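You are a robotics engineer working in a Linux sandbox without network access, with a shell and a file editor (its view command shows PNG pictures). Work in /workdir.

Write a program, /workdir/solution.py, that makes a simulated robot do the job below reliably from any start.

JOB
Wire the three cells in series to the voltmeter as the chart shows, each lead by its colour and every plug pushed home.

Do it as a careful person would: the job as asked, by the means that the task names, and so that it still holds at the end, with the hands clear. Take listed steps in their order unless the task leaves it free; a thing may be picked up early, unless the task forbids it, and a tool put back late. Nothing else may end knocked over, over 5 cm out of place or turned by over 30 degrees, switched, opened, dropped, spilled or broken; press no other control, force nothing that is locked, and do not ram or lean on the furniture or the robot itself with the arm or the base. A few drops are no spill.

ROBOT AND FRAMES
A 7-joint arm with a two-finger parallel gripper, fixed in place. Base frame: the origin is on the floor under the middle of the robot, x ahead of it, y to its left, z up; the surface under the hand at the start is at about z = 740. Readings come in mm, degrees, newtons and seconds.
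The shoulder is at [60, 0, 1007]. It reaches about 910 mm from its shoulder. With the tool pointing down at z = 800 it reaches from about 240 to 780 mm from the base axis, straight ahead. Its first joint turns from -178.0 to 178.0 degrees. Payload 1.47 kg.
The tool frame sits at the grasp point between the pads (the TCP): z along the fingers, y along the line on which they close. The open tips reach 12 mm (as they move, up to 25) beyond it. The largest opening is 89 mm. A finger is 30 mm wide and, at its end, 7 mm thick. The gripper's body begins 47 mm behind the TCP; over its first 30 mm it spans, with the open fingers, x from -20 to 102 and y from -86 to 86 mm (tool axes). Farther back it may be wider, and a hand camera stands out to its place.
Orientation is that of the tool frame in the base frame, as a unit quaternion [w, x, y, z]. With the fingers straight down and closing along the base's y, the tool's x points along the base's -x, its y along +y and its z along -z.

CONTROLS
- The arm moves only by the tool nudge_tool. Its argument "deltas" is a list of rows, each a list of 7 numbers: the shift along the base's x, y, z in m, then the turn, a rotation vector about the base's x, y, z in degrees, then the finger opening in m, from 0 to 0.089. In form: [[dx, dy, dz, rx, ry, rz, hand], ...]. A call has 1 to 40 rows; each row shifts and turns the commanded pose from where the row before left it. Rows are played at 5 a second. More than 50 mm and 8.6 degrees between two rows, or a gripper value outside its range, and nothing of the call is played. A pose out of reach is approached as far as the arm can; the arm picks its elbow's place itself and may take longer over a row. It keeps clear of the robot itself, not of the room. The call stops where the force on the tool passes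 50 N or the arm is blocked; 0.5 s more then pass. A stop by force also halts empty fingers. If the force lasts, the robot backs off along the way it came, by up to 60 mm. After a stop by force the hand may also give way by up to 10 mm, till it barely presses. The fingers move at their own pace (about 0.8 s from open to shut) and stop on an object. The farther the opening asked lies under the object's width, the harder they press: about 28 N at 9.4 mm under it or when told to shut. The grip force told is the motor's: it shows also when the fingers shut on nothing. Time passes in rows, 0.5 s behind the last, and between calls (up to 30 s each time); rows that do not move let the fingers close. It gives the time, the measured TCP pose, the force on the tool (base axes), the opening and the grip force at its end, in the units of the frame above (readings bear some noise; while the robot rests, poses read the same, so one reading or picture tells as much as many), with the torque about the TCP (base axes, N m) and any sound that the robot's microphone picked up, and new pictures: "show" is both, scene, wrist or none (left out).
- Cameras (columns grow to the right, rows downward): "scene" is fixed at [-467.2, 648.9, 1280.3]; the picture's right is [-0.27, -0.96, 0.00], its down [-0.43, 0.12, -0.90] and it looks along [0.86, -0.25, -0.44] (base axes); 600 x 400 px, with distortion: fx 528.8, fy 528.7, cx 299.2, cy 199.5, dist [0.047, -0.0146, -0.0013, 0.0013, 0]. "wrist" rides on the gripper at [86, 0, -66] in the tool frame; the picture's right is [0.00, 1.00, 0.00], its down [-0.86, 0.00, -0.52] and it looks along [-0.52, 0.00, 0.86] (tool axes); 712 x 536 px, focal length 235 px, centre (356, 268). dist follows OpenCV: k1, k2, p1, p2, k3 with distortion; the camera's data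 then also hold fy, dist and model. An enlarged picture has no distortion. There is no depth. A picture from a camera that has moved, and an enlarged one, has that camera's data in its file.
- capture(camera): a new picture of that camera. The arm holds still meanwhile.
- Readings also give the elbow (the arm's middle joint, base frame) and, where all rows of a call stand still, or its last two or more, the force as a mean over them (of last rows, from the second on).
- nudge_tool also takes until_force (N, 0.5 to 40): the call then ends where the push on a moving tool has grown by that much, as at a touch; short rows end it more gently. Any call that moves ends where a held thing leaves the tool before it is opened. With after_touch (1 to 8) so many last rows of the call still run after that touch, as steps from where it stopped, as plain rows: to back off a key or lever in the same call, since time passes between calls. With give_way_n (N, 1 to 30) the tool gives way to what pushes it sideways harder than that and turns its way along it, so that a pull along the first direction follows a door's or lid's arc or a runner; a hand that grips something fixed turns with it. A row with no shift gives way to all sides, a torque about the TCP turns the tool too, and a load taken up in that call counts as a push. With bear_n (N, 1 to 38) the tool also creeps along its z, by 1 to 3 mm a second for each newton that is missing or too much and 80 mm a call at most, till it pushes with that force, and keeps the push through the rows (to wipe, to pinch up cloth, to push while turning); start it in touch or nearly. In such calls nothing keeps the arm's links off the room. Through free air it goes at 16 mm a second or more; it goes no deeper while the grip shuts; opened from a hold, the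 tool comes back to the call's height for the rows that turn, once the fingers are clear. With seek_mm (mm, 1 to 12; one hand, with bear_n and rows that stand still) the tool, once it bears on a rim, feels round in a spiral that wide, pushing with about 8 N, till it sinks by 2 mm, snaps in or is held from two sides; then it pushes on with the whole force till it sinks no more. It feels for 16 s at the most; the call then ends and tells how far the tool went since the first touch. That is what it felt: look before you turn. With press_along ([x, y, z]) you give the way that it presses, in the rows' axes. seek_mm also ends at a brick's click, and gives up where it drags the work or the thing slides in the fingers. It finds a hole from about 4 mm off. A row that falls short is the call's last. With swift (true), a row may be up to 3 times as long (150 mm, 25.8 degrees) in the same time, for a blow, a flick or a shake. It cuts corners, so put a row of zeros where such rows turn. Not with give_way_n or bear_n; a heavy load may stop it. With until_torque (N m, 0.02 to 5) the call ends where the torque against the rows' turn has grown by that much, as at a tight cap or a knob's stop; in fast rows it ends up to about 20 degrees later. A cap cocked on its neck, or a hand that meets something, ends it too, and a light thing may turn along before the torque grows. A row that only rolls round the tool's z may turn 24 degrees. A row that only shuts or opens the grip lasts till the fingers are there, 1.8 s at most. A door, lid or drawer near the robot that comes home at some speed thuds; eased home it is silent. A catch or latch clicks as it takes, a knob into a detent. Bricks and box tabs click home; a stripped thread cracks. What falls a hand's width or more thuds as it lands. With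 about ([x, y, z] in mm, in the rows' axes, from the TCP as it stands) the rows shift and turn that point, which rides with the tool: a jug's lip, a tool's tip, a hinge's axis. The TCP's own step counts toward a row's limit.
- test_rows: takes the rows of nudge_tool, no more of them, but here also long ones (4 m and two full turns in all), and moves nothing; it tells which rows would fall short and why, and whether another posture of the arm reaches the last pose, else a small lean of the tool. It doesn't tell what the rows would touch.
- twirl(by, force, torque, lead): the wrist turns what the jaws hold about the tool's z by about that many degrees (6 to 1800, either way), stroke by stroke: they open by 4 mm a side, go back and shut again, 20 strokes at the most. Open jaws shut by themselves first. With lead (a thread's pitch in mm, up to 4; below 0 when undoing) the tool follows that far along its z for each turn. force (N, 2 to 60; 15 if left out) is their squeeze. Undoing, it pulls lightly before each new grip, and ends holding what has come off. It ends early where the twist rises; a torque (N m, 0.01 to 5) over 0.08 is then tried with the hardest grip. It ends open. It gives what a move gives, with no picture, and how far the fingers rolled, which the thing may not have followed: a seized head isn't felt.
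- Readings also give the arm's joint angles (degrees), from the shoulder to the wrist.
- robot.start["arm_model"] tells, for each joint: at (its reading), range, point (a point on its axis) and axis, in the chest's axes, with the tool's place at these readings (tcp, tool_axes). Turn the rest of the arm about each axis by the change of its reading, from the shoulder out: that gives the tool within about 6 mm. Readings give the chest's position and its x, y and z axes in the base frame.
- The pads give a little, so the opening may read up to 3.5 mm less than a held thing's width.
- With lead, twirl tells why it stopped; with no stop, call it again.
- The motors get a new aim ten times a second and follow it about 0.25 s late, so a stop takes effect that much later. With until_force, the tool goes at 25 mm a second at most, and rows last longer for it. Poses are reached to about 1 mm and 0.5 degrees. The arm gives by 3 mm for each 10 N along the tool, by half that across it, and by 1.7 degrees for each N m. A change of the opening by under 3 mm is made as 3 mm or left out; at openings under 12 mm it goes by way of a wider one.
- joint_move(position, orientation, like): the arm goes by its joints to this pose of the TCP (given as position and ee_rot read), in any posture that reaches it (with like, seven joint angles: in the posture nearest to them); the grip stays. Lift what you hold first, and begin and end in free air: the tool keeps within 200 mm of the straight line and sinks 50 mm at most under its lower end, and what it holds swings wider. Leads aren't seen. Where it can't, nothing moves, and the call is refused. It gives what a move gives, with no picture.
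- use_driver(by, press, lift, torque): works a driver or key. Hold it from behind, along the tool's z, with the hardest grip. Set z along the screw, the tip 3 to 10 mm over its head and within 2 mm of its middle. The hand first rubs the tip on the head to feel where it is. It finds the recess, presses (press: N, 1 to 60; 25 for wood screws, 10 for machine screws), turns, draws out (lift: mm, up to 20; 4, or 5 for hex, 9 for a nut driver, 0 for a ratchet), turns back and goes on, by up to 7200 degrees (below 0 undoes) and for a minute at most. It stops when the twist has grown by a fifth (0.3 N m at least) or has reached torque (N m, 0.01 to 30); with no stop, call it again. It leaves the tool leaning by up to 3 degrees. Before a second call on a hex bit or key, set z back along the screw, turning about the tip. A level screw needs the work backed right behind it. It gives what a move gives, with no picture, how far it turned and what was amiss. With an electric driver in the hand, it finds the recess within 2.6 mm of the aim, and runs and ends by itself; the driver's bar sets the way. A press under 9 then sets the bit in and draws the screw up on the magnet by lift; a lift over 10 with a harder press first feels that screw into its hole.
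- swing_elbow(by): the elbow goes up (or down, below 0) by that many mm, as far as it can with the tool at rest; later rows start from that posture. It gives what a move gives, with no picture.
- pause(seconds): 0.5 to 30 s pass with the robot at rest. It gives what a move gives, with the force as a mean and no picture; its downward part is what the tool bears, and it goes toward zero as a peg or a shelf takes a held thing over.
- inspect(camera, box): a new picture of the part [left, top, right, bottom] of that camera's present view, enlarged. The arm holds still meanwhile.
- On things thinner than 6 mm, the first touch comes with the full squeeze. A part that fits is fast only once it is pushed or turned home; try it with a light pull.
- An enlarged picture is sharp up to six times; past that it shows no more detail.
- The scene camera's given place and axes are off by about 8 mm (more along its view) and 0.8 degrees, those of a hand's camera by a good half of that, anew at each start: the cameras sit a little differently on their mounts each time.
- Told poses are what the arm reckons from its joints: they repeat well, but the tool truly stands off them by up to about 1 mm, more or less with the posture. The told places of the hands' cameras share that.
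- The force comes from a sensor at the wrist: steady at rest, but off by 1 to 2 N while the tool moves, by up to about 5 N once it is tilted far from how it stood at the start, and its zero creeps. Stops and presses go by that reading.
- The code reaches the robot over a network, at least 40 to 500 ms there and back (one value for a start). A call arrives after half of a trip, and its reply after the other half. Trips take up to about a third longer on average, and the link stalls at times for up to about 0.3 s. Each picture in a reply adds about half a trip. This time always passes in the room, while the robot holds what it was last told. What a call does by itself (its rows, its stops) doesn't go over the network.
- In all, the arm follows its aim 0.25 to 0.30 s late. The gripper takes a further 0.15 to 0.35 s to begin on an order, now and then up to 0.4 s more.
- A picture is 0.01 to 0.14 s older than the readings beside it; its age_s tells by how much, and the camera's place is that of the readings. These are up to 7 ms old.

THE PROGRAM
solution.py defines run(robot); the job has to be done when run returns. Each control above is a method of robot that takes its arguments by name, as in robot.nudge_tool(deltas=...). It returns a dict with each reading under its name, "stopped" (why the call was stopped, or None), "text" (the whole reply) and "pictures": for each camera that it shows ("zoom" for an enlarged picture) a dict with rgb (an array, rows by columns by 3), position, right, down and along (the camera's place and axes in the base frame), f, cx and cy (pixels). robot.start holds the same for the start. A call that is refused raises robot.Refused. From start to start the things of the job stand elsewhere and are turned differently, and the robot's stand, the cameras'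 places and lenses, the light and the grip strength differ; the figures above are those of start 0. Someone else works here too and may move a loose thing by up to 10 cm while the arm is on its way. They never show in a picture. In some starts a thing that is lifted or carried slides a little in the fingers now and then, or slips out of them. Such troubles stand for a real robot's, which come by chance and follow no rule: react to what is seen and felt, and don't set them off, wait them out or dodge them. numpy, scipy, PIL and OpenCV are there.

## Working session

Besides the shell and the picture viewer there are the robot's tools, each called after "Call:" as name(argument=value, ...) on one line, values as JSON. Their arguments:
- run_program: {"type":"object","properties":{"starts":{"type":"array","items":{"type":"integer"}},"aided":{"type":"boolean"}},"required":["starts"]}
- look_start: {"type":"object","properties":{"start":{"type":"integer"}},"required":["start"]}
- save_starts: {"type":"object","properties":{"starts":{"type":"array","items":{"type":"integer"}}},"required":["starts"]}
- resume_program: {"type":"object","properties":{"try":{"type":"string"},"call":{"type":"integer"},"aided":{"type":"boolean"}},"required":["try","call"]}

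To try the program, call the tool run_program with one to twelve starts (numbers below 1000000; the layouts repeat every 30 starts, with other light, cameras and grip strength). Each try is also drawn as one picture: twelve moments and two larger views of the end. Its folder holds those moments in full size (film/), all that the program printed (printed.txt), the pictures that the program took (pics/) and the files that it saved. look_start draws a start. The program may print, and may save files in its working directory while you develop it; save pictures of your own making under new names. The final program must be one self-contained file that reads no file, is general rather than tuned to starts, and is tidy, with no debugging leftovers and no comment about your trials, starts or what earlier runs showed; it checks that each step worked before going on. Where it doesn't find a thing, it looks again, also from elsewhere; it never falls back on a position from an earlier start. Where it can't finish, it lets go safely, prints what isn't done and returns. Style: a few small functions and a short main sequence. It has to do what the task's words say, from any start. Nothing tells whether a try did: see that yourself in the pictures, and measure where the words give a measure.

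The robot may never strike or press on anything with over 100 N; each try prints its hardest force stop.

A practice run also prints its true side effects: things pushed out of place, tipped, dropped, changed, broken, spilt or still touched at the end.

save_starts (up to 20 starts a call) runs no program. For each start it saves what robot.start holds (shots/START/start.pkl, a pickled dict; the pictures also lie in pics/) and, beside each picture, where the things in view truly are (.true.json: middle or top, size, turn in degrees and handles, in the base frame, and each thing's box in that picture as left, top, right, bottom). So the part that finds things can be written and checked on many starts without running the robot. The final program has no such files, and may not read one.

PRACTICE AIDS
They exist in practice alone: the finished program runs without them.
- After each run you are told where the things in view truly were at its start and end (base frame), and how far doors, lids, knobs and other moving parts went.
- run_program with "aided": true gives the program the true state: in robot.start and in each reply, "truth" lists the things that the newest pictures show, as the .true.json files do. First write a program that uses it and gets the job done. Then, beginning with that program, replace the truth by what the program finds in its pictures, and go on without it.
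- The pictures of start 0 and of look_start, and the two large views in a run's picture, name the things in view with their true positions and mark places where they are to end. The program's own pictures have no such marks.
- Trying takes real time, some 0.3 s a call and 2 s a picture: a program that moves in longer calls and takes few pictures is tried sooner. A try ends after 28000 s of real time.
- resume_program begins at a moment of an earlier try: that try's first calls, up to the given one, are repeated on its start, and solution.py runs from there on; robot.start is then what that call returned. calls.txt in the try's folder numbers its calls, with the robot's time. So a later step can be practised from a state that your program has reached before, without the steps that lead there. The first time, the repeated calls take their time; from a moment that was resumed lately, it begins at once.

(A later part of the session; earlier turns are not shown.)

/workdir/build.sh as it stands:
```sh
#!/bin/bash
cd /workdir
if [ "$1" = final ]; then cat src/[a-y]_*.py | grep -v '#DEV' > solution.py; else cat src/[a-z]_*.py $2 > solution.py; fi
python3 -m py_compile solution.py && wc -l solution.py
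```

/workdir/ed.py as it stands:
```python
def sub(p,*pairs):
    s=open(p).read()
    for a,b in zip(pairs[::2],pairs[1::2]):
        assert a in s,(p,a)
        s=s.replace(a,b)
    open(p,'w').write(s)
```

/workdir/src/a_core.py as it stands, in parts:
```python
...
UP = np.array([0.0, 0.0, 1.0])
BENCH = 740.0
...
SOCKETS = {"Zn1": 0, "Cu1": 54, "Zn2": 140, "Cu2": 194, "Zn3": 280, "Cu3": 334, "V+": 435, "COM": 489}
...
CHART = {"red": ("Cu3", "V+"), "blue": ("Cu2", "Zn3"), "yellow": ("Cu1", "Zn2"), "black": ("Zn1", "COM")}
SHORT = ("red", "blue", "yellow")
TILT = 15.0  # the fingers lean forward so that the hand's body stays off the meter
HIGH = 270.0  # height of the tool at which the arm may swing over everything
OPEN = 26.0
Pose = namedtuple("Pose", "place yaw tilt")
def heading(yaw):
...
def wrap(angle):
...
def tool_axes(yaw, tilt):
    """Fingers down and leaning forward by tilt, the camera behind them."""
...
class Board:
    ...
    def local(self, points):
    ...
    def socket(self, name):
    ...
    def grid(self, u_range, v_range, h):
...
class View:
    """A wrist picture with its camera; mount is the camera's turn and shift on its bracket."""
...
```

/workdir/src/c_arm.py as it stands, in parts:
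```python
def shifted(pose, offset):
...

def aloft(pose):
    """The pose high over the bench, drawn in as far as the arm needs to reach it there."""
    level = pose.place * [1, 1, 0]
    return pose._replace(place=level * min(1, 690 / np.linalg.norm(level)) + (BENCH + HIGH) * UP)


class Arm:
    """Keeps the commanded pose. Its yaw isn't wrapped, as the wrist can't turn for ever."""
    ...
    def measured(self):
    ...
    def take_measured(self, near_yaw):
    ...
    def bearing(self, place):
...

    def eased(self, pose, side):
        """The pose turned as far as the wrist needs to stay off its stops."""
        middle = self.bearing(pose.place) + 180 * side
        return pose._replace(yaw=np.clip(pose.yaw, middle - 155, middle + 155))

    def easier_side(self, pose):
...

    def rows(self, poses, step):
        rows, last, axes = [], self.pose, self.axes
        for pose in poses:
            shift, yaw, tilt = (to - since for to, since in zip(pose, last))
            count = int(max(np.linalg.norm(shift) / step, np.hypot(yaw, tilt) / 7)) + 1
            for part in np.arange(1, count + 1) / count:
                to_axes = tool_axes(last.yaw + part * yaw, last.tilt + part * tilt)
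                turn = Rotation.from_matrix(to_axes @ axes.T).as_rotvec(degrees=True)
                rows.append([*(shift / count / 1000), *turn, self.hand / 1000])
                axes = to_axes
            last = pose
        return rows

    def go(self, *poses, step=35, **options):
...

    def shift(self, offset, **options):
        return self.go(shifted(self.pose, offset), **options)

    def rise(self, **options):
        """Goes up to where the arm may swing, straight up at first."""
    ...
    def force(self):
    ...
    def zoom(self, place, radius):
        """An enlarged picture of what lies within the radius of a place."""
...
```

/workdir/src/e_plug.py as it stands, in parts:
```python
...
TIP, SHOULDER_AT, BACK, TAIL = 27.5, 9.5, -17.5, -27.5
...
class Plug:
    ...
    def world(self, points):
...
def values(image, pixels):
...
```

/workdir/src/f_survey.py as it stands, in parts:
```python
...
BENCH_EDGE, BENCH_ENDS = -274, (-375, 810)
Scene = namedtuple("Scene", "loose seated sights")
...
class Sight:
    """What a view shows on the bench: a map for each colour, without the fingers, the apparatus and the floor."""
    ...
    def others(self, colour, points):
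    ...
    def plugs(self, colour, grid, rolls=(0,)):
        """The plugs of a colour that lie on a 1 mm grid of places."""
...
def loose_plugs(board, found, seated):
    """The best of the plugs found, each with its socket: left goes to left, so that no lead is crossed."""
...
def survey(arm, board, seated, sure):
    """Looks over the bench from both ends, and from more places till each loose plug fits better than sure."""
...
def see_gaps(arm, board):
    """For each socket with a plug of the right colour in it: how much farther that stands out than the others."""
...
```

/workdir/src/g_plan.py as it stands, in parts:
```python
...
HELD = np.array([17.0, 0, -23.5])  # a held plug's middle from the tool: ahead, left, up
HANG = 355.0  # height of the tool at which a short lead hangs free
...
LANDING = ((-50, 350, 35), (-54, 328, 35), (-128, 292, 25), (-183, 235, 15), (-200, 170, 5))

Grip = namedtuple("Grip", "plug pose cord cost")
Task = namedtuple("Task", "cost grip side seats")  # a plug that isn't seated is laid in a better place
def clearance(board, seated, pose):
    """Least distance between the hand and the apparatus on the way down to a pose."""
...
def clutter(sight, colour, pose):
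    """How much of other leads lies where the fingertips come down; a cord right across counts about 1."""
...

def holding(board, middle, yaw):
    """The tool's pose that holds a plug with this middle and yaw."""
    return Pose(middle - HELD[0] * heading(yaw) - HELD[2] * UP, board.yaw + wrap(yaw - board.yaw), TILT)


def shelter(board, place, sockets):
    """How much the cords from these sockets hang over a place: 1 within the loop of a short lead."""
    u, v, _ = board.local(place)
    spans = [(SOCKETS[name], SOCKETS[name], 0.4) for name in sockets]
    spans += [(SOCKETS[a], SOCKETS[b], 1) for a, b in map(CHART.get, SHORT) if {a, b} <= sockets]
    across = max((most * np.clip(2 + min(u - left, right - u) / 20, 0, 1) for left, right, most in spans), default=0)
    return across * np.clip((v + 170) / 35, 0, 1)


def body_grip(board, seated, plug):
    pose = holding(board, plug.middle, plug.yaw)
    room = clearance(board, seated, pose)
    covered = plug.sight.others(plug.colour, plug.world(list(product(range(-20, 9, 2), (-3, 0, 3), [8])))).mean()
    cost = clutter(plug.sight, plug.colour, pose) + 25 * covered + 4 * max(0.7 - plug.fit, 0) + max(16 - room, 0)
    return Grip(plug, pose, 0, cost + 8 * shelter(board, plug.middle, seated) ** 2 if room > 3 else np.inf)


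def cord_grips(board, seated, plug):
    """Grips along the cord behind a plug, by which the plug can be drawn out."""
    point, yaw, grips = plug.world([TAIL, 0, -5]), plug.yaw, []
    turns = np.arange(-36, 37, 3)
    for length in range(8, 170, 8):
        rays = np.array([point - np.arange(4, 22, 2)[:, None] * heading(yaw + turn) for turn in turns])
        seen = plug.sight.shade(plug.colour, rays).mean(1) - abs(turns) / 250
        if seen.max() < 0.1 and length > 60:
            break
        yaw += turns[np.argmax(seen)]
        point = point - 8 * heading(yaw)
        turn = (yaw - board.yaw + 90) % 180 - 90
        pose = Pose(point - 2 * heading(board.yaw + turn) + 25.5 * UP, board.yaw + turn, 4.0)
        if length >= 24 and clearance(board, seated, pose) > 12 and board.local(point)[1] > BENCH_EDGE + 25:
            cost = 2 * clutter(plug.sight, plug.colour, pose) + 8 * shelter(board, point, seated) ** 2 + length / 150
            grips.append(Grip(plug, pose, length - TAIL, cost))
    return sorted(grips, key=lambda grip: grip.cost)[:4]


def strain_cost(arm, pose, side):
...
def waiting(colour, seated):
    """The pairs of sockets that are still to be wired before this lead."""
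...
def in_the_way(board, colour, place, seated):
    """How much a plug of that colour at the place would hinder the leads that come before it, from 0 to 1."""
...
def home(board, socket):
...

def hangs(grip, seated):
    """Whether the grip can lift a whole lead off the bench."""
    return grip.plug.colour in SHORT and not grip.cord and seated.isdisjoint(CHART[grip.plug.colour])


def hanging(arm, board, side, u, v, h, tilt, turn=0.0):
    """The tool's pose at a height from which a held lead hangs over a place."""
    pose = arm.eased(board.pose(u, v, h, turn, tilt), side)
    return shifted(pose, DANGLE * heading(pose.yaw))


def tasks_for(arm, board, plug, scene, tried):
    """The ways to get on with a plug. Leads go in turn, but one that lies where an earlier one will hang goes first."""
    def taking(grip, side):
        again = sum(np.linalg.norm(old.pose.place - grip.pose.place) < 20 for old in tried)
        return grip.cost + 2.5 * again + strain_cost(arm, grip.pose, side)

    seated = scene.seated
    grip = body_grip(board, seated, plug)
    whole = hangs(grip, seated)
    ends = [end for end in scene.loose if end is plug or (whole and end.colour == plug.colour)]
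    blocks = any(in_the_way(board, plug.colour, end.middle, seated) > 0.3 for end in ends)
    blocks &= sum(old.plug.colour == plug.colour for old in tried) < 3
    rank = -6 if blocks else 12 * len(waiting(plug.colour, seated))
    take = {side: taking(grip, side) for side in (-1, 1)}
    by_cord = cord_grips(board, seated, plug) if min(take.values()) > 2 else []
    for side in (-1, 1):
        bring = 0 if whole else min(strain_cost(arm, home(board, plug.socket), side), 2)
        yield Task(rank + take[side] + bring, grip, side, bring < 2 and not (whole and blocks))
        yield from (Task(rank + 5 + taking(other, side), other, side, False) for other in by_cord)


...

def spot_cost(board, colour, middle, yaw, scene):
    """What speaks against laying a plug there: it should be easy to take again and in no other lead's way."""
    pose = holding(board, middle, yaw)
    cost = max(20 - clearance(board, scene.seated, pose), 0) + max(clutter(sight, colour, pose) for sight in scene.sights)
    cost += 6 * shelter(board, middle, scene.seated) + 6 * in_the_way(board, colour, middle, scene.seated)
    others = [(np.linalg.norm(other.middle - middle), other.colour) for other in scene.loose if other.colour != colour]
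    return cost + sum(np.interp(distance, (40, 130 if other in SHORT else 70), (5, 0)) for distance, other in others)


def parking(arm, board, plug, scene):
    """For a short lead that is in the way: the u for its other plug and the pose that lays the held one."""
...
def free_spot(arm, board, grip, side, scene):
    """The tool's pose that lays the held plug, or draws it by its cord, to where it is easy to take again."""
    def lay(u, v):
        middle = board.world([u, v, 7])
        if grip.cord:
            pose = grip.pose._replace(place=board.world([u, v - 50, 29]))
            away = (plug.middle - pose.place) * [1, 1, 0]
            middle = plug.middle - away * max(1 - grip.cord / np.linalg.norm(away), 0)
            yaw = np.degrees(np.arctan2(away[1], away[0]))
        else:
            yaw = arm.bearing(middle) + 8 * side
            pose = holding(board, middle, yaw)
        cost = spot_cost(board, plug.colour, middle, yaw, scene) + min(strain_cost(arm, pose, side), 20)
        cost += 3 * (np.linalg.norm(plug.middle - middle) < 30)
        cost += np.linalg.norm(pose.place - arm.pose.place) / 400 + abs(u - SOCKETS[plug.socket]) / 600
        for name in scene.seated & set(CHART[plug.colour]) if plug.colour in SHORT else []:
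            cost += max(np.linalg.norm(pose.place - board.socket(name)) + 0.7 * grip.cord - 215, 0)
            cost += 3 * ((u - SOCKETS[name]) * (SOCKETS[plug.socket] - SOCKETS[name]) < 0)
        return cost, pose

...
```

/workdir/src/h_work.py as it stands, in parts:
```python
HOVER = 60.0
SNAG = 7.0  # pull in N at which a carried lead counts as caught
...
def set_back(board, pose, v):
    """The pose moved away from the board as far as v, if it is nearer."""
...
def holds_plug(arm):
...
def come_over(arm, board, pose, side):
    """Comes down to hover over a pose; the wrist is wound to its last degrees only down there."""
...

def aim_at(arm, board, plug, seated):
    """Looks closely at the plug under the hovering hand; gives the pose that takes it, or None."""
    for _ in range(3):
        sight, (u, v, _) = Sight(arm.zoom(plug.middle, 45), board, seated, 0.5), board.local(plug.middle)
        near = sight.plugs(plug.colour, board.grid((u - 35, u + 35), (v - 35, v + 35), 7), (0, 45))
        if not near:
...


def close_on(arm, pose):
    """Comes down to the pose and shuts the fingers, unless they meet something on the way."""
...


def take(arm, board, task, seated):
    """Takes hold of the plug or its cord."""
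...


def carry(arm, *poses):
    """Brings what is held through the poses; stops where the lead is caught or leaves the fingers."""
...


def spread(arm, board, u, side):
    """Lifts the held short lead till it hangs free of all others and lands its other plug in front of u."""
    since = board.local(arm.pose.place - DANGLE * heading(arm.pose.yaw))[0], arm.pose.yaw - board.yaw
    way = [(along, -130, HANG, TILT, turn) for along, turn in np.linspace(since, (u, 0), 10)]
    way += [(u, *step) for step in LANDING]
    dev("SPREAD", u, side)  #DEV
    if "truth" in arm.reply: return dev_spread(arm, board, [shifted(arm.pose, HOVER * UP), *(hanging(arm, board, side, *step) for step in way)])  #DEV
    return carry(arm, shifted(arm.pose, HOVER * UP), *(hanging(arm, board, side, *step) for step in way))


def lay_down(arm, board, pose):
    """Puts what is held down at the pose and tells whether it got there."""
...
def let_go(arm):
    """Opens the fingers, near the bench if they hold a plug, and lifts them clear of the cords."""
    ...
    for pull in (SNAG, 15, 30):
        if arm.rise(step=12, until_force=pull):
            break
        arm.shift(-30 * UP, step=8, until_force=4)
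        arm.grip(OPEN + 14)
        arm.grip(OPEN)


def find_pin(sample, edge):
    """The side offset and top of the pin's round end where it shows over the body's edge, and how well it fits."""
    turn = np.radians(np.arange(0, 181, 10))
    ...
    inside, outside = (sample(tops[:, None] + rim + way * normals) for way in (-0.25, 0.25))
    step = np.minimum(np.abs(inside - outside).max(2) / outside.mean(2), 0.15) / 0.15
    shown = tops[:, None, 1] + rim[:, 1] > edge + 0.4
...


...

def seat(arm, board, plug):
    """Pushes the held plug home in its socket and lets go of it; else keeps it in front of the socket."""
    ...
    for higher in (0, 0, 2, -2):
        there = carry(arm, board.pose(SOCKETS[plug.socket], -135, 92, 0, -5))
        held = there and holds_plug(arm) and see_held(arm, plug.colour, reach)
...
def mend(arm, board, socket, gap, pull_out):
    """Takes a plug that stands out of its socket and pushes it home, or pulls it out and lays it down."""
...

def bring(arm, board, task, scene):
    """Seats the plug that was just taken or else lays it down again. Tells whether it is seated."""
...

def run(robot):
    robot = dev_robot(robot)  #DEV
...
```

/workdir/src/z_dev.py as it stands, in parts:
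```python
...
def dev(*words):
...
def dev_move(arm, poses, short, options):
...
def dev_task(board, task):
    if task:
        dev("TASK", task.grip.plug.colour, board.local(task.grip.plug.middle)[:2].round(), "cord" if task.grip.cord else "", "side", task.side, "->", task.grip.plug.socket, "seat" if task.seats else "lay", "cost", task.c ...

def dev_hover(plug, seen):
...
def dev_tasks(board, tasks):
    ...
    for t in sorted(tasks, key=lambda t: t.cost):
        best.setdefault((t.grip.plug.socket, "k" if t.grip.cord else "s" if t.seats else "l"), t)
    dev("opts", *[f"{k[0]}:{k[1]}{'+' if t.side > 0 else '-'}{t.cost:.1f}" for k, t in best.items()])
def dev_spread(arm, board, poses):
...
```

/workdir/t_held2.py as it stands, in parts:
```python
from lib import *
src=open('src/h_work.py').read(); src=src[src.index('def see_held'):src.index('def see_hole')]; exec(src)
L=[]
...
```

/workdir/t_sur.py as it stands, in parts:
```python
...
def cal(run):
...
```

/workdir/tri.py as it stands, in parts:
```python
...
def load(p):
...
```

```bash
cd /workdir && python3 - <<'E'
from ed import sub
sub('src/c_arm.py',
'''def aloft(pose):
    """The pose high over the bench, drawn in as far as the arm needs to reach it there."""
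    level = pose.place * [1, 1, 0]
    return pose._replace(place=level * min(1, 690 / np.linalg.norm(level)) + (BENCH + HIGH) * UP)
''','''def within(pose, radius):
    """The pose drawn in toward the robot till it is no farther out than the radius."""
    level = pose.place * [1, 1, 0]
    return shifted(pose, level * min(radius / np.linalg.norm(level) - 1, 0))


def aloft(pose):
    """The pose high over the bench, as far out as the arm can reach there."""
    return within(shifted(pose, (BENCH + HIGH - pose.place[2]) * UP), 690)
''',
'''    def eased(self, pose, side):
        """The pose turned as far as the wrist needs to stay off its stops."""
        middle = self.bearing(pose.place) + 180 * side
        return pose._replace(yaw=np.clip(pose.yaw, middle - 155, middle + 155))
''','''    def eased(self, pose, side, roll=155, most=360):
        """The pose turned, by no more than most, till the wrist needn't roll any farther than roll."""
        wound = 180 * side - pose.yaw + self.bearing(pose.place)
        return pose._replace(yaw=pose.yaw + np.clip(wound - np.clip(wound, -roll, roll), -most, most))
''',
'''            count = int(max(np.linalg.norm(shift) / step, np.hypot(yaw, tilt) / 7)) + 1
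            for part in np.arange(1, count + 1) / count:
                to_axes = tool_axes(last.yaw + part * yaw, last.tilt + part * tilt)
''','''            askew = Rotation.from_matrix(axes @ tool_axes(last.yaw, last.tilt).T).as_rotvec(degrees=True)
            count = int(max(np.linalg.norm(shift) / step, (np.hypot(yaw, tilt) + np.linalg.norm(askew)) / 7)) + 1
            for part in np.arange(1, count + 1) / count:
                to_axes = tool_axes(last.yaw + part * yaw, last.tilt + part * tilt)
                to_axes = Rotation.from_rotvec((1 - part) * askew, degrees=True).as_matrix() @ to_axes
''',
'''    def rows(self, poses, step):
        rows, last, axes = [], self.pose, self.axes
''','''    def rows(self, poses, step):
        """The rows that lead through the poses, each with the place and yaw at which it ends."""
        last, axes = self.pose, self.axes
''',
'''                rows.append([*(shift / count / 1000), *turn, self.hand / 1000])
                axes = to_axes
            last = pose
        return rows
''','''                yield [*(shift / count / 1000), *turn, self.hand / 1000], last.place + part * shift, last.yaw + part * yaw
                axes = to_axes
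            last = pose
''')
s=open('src/c_arm.py').read()
a=s.index('    def rows('); b=s.index('    def shift(')
s=s[:a]+'''    def steps(self, poses, step):
        """The way through the poses, cut into rows: for each its pose and the tool's axes."""
        last, way = self.pose, [(self.pose, self.axes)]
        for pose in poses:
            shift, yaw, tilt = (to - since for to, since in zip(pose, last))
            askew = Rotation.from_matrix(way[-1][1] @ tool_axes(last.yaw, last.tilt).T).as_rotvec(degrees=True)
            count = int(max(np.linalg.norm(shift) / step, (np.hypot(yaw, tilt) + np.linalg.norm(askew)) / 7)) + 1
            for part in np.arange(1, count + 1) / count:
                at = Pose(last.place + part * shift, last.yaw + part * yaw, last.tilt + part * tilt)
                way.append((at, Rotation.from_rotvec((1 - part) * askew, True).as_matrix() @ tool_axes(*at[1:])))
            last = pose
        return way

    def go(self, *poses, step=35, **options):
        """Moves through the poses and tells whether it got there."""
        way = self.steps(poses, step)
        for first in range(0, len(way) - 1, 40):
            leg = way[first:first + 41]
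            rows = [[*(to.place - at.place) / 1000, *Rotation.from_matrix(b @ a.T).as_rotvec(True), self.hand / 1000]
                    for (at, a), (to, b) in zip(leg, leg[1:])]
            self.reply = self.robot.nudge_tool(deltas=rows, **options)
            (place, axes), (self.pose, self.axes) = self.measured(), leg[-1]
            short = np.linalg.norm(place - self.pose.place) > 4 + 0.4 * self.force()
            dev_move(self, [self.pose], short or np.abs(axes - self.axes).max() > 0.06, options)  #DEV
            if self.reply["stopped"] or short or np.abs(axes - self.axes).max() > 0.06:
                self.take_measured(leg[len(leg) // 2][0].yaw)
                return False
        return True

'''+s[b:]
open('src/c_arm.py','w').write(s)

s=open('src/g_plan.py').read()
a=s.index('def holding('); b=s.index('def shelter(')
s=s[:a]+'''def holding(board, middle, yaw, flip=0):
    """The tool's pose that holds a plug with this middle and yaw: from its cord's side or, flipped, from its pin's."""
    place = middle - 4 * heading(yaw) - (HELD[0] - 4) * heading(yaw + flip) - HELD[2] * UP
    return Pose(place, board.yaw + wrap(yaw + flip - board.yaw), TILT)


def crossing(plug, along, aside, up):
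    """Over how many mm of a stretch along the plug another lead shows at these offsets."""
    return plug.sight.others(plug.colour, plug.world(list(product(range(*along), aside, [up])))).sum() / len(aside)


def pinned(plug):
    """Whether another lead crosses the plug's pin."""
    return crossing(plug, (12, 28), (-4, 4), 1) > 1.5


def covered(plug, pose):
    """Whether another lead lies on the plug so that the fingers would take it too."""
    return crossing(plug, (-33, 8), (-1, 0, 1), 4) > 2 or (pinned(plug) and clutter(plug.sight, plug.colour, pose) > 0.9)


'''+s[b:]
a=s.index('def body_grip('); b=s.index('def cord_grips(')
s=s[:a]+'''def body_grip(board, seated, plug, flip):
    pose = holding(board, plug.middle, plug.yaw, flip)
    room = clearance(board, seated, pose)
    cost = clutter(plug.sight, plug.colour, pose) + crossing(plug, (-20, 9), (-3, 0, 3), 8) + 4 * max(0.7 - plug.fit, 0)
    cost += max(16 - room, 0) + 8 * shelter(board, plug.middle, seated) ** 2
    return Grip(plug, pose, flip, 0, cost if room > 3 else np.inf)


'''+s[b:]
a=s.index('def hangs('); b=s.index('def hanging(')
s=s[:a]+'''def hangs(grip, seated):
    """Whether the grip can lift a whole lead off the bench and go on to a socket."""
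    return grip.plug.colour in SHORT and not (grip.cord or grip.flip) and seated.isdisjoint(CHART[grip.plug.colour])


'''+s[b:]
a=s.index('def tasks_for('); b=s.index('def spot_cost(')
s=s[:a]+'''def slack(arm, pose, side):
    """The pose turned by the few degrees that closing jaws take up, if that keeps the wrist off its stop."""
    return arm.eased(pose, side, 172, 7)


def taking(arm, grip, side, tried):
    """What speaks against a grip with the wrist wound to that side."""
    if np.isinf(grip.cost):
        return np.inf
    again = sum(np.linalg.norm(old.pose.place - grip.pose.place) < 20 for old in tried)
    return grip.cost + 2.5 * again + strain_cost(arm, slack(arm, grip.pose, side), side)


def seating(arm, board, grip, side, seated):
    """The cost of going on from a grip to its socket, and the side to which the wrist is wound there."""
    twist = 0 if hangs(grip, seated) else 2 if grip.plug.colour in SHORT else 0.7
    goal = home(board, grip.plug.socket)
    return min((min(strain_cost(arm, goal, then), 3) + twist * (then != side), then) for then in (-1, 1))


def drawing(arm, board, plug, seated, tried):
    """The ways to draw a plug out by its cord."""
    return [Task(taking(arm, grip, side, tried), grip, side, False)
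            for grip in cord_grips(board, seated, plug) for side in (-1, 1)]


def tasks_for(arm, board, plug, scene, tried):
    """The ways to get on with a plug. Leads go in turn, but one that lies where an earlier one will hang goes first."""
    seated = scene.seated
    grip, flipped = (body_grip(board, seated, plug, flip) for flip in (0, 180))
    whole = hangs(grip, seated)
    ends = [end for end in scene.loose if end is plug or (whole and end.colour == plug.colour)]
    blocks = any(in_the_way(board, plug.colour, end.middle, seated) > 0.3 for end in ends)
    blocks &= sum(old.plug.colour == plug.colour for old in tried) < 3
    tasks = [Task(taking(arm, grip, side, tried) + seating(arm, board, grip, side, seated)[0], grip, side,
                  not (whole and blocks)) for side in (-1, 1)]
    if min(task.cost for task in tasks) > 3:
        tasks += [Task(4 + taking(arm, flipped, side, tried), flipped, side, False) for side in (-1, 1)]
        tasks += [task._replace(cost=5 + task.cost) for task in drawing(arm, board, plug, seated, tried)]
    rank = -6 if blocks else 12 * len(waiting(plug.colour, seated))
    return [task._replace(cost=rank + task.cost) for task in tasks]


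def cheapest(tasks):
    return min((task for task in tasks if np.isfinite(task.cost)), key=lambda task: task.cost, default=None)


'''+s[b:]
open('src/g_plan.py','w').write(s)
sub('src/g_plan.py',
'Grip = namedtuple("Grip", "plug pose cord cost")','Grip = namedtuple("Grip", "plug pose flip cord cost")  # cord: how far behind the plug\'s middle its cord is taken',
'grips.append(Grip(plug, pose, length - TAIL, cost))','grips.append(Grip(plug, pose, 0, length - TAIL, cost))',
'''            yaw = arm.bearing(middle) + 8 * side
            pose = holding(board, middle, yaw)
        cost = spot_cost(board, plug.colour, middle, yaw, scene) + min(strain_cost(arm, pose, side), 20)
        cost += 3 * (np.linalg.norm(plug.middle - middle) < 30)
''','''            pose = holding(board, middle, board.yaw, grip.flip)._replace(yaw=board.yaw + grip.flip * side)
            pose = arm.eased(pose, side, 165)
            yaw = pose.yaw - grip.flip
        cost = spot_cost(board, plug.colour, middle, yaw, scene) + min(strain_cost(arm, pose, side), 20)
        cost += max(20 - clearance(board, scene.seated, pose), 0) + 3 * (np.linalg.norm(plug.middle - middle) < 30)
''')

s=open('src/h_work.py').read()
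a=s.index('def aim_at('); b=s.index('def close_on(')
s=s[:a]+'''def see_lying(arm, board, grip, seated):
    """Looks closely at the plug under the hovering hand and follows it; gives its grip as seen there, or None."""
    plug = grip.plug
    for _ in range(3):
        sight, (u, v, _) = Sight(arm.zoom(plug.middle, 45), board, seated, 0.5), board.local(plug.middle)
        near = sight.plugs(plug.colour, board.grid((u - 35, u + 35), (v - 35, v + 35), 7), (0, 45))
        if not near:
            return None
        seen = max(near, key=lambda other: other.fit - np.linalg.norm(other.middle - plug.middle) / 100)
        dev_hover(plug, seen)  #DEV
        pose = holding(board, seen.middle, seen.yaw, grip.flip)
        pose = pose._replace(yaw=arm.pose.yaw + wrap(pose.yaw - arm.pose.yaw))
        if seen.fit < 0.55 or abs(pose.yaw - arm.pose.yaw) > 40 or clearance(board, seated, pose) < 1:
            return None
        if np.linalg.norm(seen.middle - plug.middle) < 8 and abs(wrap(seen.yaw - plug.yaw)) < 12:
            return grip._replace(plug=seen, pose=shifted(pose, 2.5 * UP * (clutter(sight, plug.colour, pose) > 0.3)))
        arm.go(shifted(pose, HOVER * UP))
        plug = seen
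    return None


'''+s[b:]
a=s.index('def take('); b=s.index('def carry(')
s=s[:a]+'''def take(arm, board, task, seated, tried):
    """Takes hold of the plug, or of its cord if another lead lies on it. Gives the task that is begun, or None."""
    grip = task.grip
    tried.append(grip)
    if not come_over(arm, board, slack(arm, grip.pose, task.side), task.side):
        return None
    if grip.cord:
        close_on(arm, grip.pose)
        return task if arm.reply["opening"] < 6 else None
    seen = see_lying(arm, board, grip, seated)
    if seen is None:
        return None
    if covered(seen.plug, seen.pose) and sum(bool(old.cord) for old in tried) < 5:
        instead = cheapest(drawing(arm, board, grip.plug, seated, tried))
        dev_task(board, instead)  #DEV
        if instead and arm.rise():
            return take(arm, board, instead, seated, tried)
    close_on(arm, slack(arm, seen.pose, task.side))
    if holds_plug(arm) and pinned(seen.plug):
        arm.shift(5 * UP - 22 * heading(seen.plug.yaw), step=8, until_force=SNAG)
    return task if holds_plug(arm) else None


'''+s[b:]
a=s.index('def bring('); b=s.index('def run(')
s=s[:a]+'''def lift_out(arm, board, grip):
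    """Lifts what is held and brings it away from the board, where the hand turns toward it if it has far to turn."""
    lifted = shifted(arm.pose, (15 if grip.cord else HOVER) * UP)
    if grip.cord or abs(lifted.yaw - board.yaw) < 70:
        return carry(arm, lifted, set_back(board, lifted, -75))
    clear = set_back(board, lifted, -165)
    turn = grip.flip * np.sign(clear.yaw - board.yaw) or np.clip(clear.yaw - board.yaw, -30, 30)
    return carry(arm, lifted, clear, clear._replace(yaw=board.yaw + turn))


def bring(arm, board, task, scene):
    """Seats the plug that was just taken or else lays it down again. Tells whether it is seated."""
    grip, side, spot = task.grip, task.side, None
    u = sum(SOCKETS[name] for name in CHART[grip.plug.colour] if name != grip.plug.socket)
    if task.seats:
        side = seating(arm, board, grip, side, scene.seated)[1]
    elif hangs(grip, scene.seated):
        u, spot = parking(arm, board, grip.plug, scene)
        side = arm.easier_side(spot)
    arm.pose = origin = arm.pose._replace(yaw=arm.pose.yaw + 180 * (side - task.side))
    dev("bring", "side", side)  #DEV
    free = spread(arm, board, u, side) if hangs(grip, scene.seated) else lift_out(arm, board, grip)
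    if free and task.seats and seat(arm, board, grip.plug, side):
        return True
    if grip.cord or holds_plug(arm):
        if arm.reply["stopped"] or not lay_down(arm, board, spot or free_spot(arm, board, grip, side, scene)):
            lay_down(arm, board, origin)
    return False


def work(arm, board, seated, tried):
    """Seats one more plug, or lays one where it is easier to seat. Tells whether there was anything to try."""
    for sure in (0.55, 1):
        scene = survey(arm, board, seated, sure)
        tasks = [task for plug in scene.loose for task in tasks_for(arm, board, plug, scene, tried)]
        dev_tasks(board, tasks)  #DEV
        dev_task(board, cheapest(tasks))  #DEV
        if cheapest(tasks):
            task = take(arm, board, cheapest(tasks), seated, tried)
            if task and bring(arm, board, task, scene):
                seated.add(task.grip.plug.socket)
            let_go(arm)
            return True
    return False


def wire(arm, board):
    """Seats the plugs, looks each one over and mends what is amiss. Gives the sockets that aren't done."""
    seated, tried, pressed = set(), [], set()
    for passes_left in (4, 3, 2, 1, 0):
        while len(seated) < len(SOCKETS) and len(tried) < 30 and work(arm, board, seated, tried):
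            pass
        gaps = see_gaps(arm, board)
        print("rounds", len(tried), *(f"{gap:.1f}" for gap in gaps.values()))  #DEV
        amiss = [name for name in SOCKETS if gaps.get(name, np.inf) > 1.5]
        if not passes_left or (seated == set(gaps) and seated.isdisjoint(amiss)):
            return amiss
        seated = set(gaps)
        for name in seated.intersection(amiss):
            pull_out = name in pressed and passes_left > 2 and len(tried) < 25
            mend(arm, board, name, gaps[name], pull_out)
            pressed.add(name)


'''+s[b:]
open('src/h_work.py','w').write(s)
sub('src/h_work.py',
'''    way = [(along, -130, HANG, TILT, turn) for along, turn in np.linspace(since, (u, 0), 10)]
    way += [(u, *step) for step in LANDING]
    dev("SPREAD", u, side)  #DEV
    if "truth" in arm.reply: return dev_spread(arm, board, [shifted(arm.pose, HOVER * UP), *(hanging(arm, board, side, *step) for step in way)])  #DEV
    return carry(arm, shifted(arm.pose, HOVER * UP), *(hanging(arm, board, side, *step) for step in way))
''','''    way = [hanging(arm, board, side, along, -130, HANG, TILT, turn) for along, turn in np.linspace(since, (u, 0), 10)]
    way = [within(pose, 640) for pose in way] + [hanging(arm, board, side, u, *step) for step in LANDING]
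    dev("SPREAD", u, side)  #DEV
    return carry(arm, shifted(arm.pose, HOVER * UP), *way)
''',
'''        if arm.rise(step=12, until_force=pull):
            break
        arm.shift(-30 * UP, step=8, until_force=4)
        arm.grip(OPEN + 14)
        arm.grip(OPEN)
''','''        if arm.rise(step=12, until_force=pull):
            break
        if arm.reply["stopped"]:
            arm.shift(-30 * UP, step=8, until_force=4)
            arm.grip(OPEN + 14)
            arm.grip(OPEN)
        else:
            arm.shift(-70 * heading(arm.bearing(arm.pose.place)), step=12, until_force=pull)
''',
'/ outside.mean(2), 0.15)','/ (outside.mean(2) + 0.01), 0.15)',
'def seat(arm, board, plug):','def seat(arm, board, plug, side):',
'there = carry(arm, board.pose(SOCKETS[plug.socket], -135, 92, 0, -5))','there = carry(arm, arm.eased(board.pose(SOCKETS[plug.socket], -135, 92, 0, -5), side, 168))')
sub('src/z_dev.py','"k" if t.grip.cord else "s" if t.seats else "l"','"k" if t.grip.cord else "f" if t.grip.flip else "s" if t.seats else "l"',
'"cord" if task.grip.cord else "",','"cord" if task.grip.cord else "flip" if task.grip.flip else "",')
E
./build.sh dev; sed -n '/def steps/,/def shift/p' src/c_arm.py
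```

```text
1175 solution.py
    def steps(self, poses, step):
        """The way through the poses, cut into rows: for each its pose and the tool's axes."""
        last, way = self.pose, [(self.pose, self.axes)]
        for pose in poses:
            shift, yaw, tilt = (to - since for to, since in zip(pose, last))
            askew = Rotation.from_matrix(way[-1][1] @ tool_axes(last.yaw, last.tilt).T).as_rotvec(degrees=True)
            count = int(max(np.linalg.norm(shift) / step, (np.hypot(yaw, tilt) + np.linalg.norm(askew)) / 7)) + 1
            for part in np.arange(1, count + 1) / count:
                at = Pose(last.place + part * shift, last.yaw + part * yaw, last.tilt + part * tilt)
                way.append((at, Rotation.from_rotvec((1 - part) * askew, True).as_matrix() @ tool_axes(*at[1:])))
            last = pose
        return way

    def go(self, *poses, step=35, **options):
        """Moves through the poses and tells whether it got there."""
        way = self.steps(poses, step)
        for first in range(0, len(way) - 1, 40):
            leg = way[first:first + 41]
            rows = [[*(to.place - at.place) / 1000, *Rotation.from_matrix(b @ a.T).as_rotvec(True), self.hand / 1000]
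                    for (at, a), (to, b) in zip(leg, leg[1:])]
            self.reply = self.robot.nudge_tool(deltas=rows, **options)
            (place, axes), (self.pose, self.axes) = self.measured(), leg[-1]
            short = np.linalg.norm(place - self.pose.place) > 4 + 0.4 * self.force()
            dev_move(self, [self.pose], short or np.abs(axes - self.axes).max() > 0.06, options)  #DEV
            if self.reply["stopped"] or short or np.abs(axes - self.axes).max() > 0.06:
                self.take_measured(leg[len(leg) // 2][0].yaw)
                return False
        return True

    def shift(self, offset, **options):
```

```bash
cd /workdir && python3 - <<'E'
from ed import sub
sub('src/c_arm.py','''def within(pose, radius):
    """The pose drawn in toward the robot till it is no farther out than the radius."""
    level = pose.place * [1, 1, 0]
    return shifted(pose, level * min(radius / np.linalg.norm(level) - 1, 0))


def aloft(pose):
    """The pose high over the bench, as far out as the arm can reach there."""
    return within(shifted(pose, (BENCH + HIGH - pose.place[2]) * UP), 690)
''','''def drawn_in(pose):
    """The pose brought toward the robot as far as the arm needs to reach it high over the bench."""
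    level = pose.place * [1, 1, 0]
    return shifted(pose, level * min(640 / np.linalg.norm(level) - 1, 0))


def aloft(pose):
    return drawn_in(shifted(pose, (BENCH + HIGH - pose.place[2]) * UP))
''')
sub('src/h_work.py','[within(pose, 640) for pose in way]','[drawn_in(pose) for pose in way]',
'''def lift_out(arm, board, grip):
    """Lifts what is held and brings it away from the board, where the hand turns toward it if it has far to turn."""
    lifted = shifted(arm.pose, (15 if grip.cord else HOVER) * UP)
    if grip.cord or abs(lifted.yaw - board.yaw) < 70:
        return carry(arm, lifted, set_back(board, lifted, -75))
    clear = set_back(board, lifted, -165)
    turn = grip.flip * np.sign(clear.yaw - board.yaw) or np.clip(clear.yaw - board.yaw, -30, 30)
    return carry(arm, lifted, clear, clear._replace(yaw=board.yaw + turn))
''','''def lift_out(arm, board, grip, side):
    """Lifts what is held and brings it away from the board; a wide turn is made well clear of the apparatus."""
    lifted = shifted(arm.pose, (15 if grip.cord else HOVER) * UP)
    turn = lifted.yaw - board.yaw
    if grip.cord or (abs(turn) < 70 and not grip.flip):
        return carry(arm, lifted, set_back(board, lifted, -75))
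    clear = set_back(board, lifted, -165)
    return carry(arm, lifted, clear, clear._replace(yaw=board.yaw + (grip.flip * side or 45 * np.sign(turn))))
''','lift_out(arm, board, grip)\n','lift_out(arm, board, grip, side)\n')
E
./build.sh dev; cat > t_plan.py <<'E'
from t_sur import *
import os
class R: pass
for run in sorted(glob.glob('runs/020*')):
    run=os.path.basename(run); st=int(run.split('start')[1]); b,m=cal(run)
    if st==43: continue
    r=R(); r.start=pickle.load(open(f'shots/{st%30}/start.pkl','rb')); a=Arm(r); found=[];sights=[]
    for f in sorted(glob.glob(f'runs/{run}/pics/*_wrist.png'))[6:8]:
        v=View(load(f[:-4]),m); s=Sight(v,b,set()); u=int(b.local(v.eye)[0]); sights.append(s)
        found+=[p for c in CHART for p in s.plugs(c,b.grid((u-300,u+300),(BENCH_EDGE,170),7))]
    sc=Scene(loose_plugs(b,found,set()),set(),sights); t=time.time(); T=[x for p in sc.loose for x in tasks_for(a,b,p,sc,[])]; task=cheapest(T); t1=time.time()
    best={}
    for x in sorted(T,key=lambda t:t.cost): best.setdefault((x.grip.plug.socket,"k" if x.grip.cord else "f" if x.grip.flip else "s" if x.seats else "l"),x)
    print(run,round(t1-t,1),*[f"{k[0]}:{k[1]}{'+' if t.side > 0 else '-'}{t.cost:.1f}" for k, t in best.items()])
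    for x in T:
        if x.grip.flip and np.isfinite(x.cost):
            a.pose=x.grip.pose; p=free_spot(a,b,x.grip,x.side,sc); print('   flip',b.local(x.grip.plug.middle).round(),x.side,b.local(p.place).round(),round(p.yaw-b.yaw))
    a.steps([b.pose(0,-100,100,30)],12)
E
python3 t_plan.py
```

```text
1174 solution.py
020_start30 0.3 Cu1:l--4.5 Zn2:l+-3.9 V+:s-0.3 Cu3:s-4.7 Cu3:k+5.8 Zn3:s+12.3 Cu2:s+12.4 COM:s+36.1 Zn1:s-36.1 Cu3:f-inf
020_start32 0.4 Zn2:l+-5.3 Cu1:l+-4.4 Cu3:s+0.1 V+:s+0.1 Zn3:s+12.1 Cu2:s+12.4 COM:s+36.0 Zn1:k-41.3 Zn1:s-inf Zn1:f-inf
020_start34 0.3 Cu1:l+-5.2 Zn2:l+-4.7 Cu3:s+0.2 V+:s+0.8 Cu2:s-12.8 Zn3:s-13.3 COM:s+36.0 Zn1:s-36.1
020_start37 0.4 Zn2:l+-5.4 Cu1:l+-4.9 V+:s-0.8 Cu3:k-5.2 Cu3:s-7.6 Cu2:s-12.3 Zn3:s-12.8 Zn1:s-36.1 COM:s+36.2 Cu3:f-inf
020_start38 0.3 Cu1:l+-5.5 Zn2:l+-4.3 Cu3:s-0.3 V+:s-0.9 Cu2:s-13.2 Zn3:s-13.9 Zn1:s-36.1 COM:s+36.1
020_start39 0.4 Zn2:l--5.9 Cu1:l--5.7 Cu3:s-0.4 V+:s-1.7 Zn3:s-17.1 Zn3:k-17.2 Cu2:k-17.3 Cu2:s-19.9 COM:s+36.1 Zn1:s-37.0 Cu2:f-inf Zn3:f-inf
020_start40 0.3 Cu1:l--5.6 Zn2:l--5.6 Cu3:s-0.5 V+:s-0.6 Cu2:s-12.5 Zn3:s-12.7 COM:s+36.1 Zn1:s-36.3
020_start41 0.4 Zn2:l+-5.7 Cu1:l+-5.5 Cu3:s-0.0 V+:s-0.1 Cu2:s-12.4 Zn3:s-13.3 COM:s+36.1 Zn1:k-41.4 Zn1:s-inf Zn1:f-inf
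020_start42 0.3 Cu1:l+-5.5 Zn2:l+-5.4 Cu3:s+0.1 V+:s+0.6 Zn3:s-12.5 Cu2:s-12.6 COM:s+36.1 Zn1:s-36.3
020_start45 0.4 Cu1:l--5.7 Zn2:l--5.2 Cu3:s+0.1 V+:k+5.2 V+:s+11.9 Cu2:s-12.7 Zn3:s-12.9 COM:s+36.1 Zn1:s-36.2 V+:f-inf
020_start46 0.3 Zn2:l+-5.7 Cu1:l--5.7 V+:s+0.1 Cu3:s+0.3 Zn3:s+12.2 Cu2:s+13.3 COM:s+36.1 Zn1:s-36.4
```

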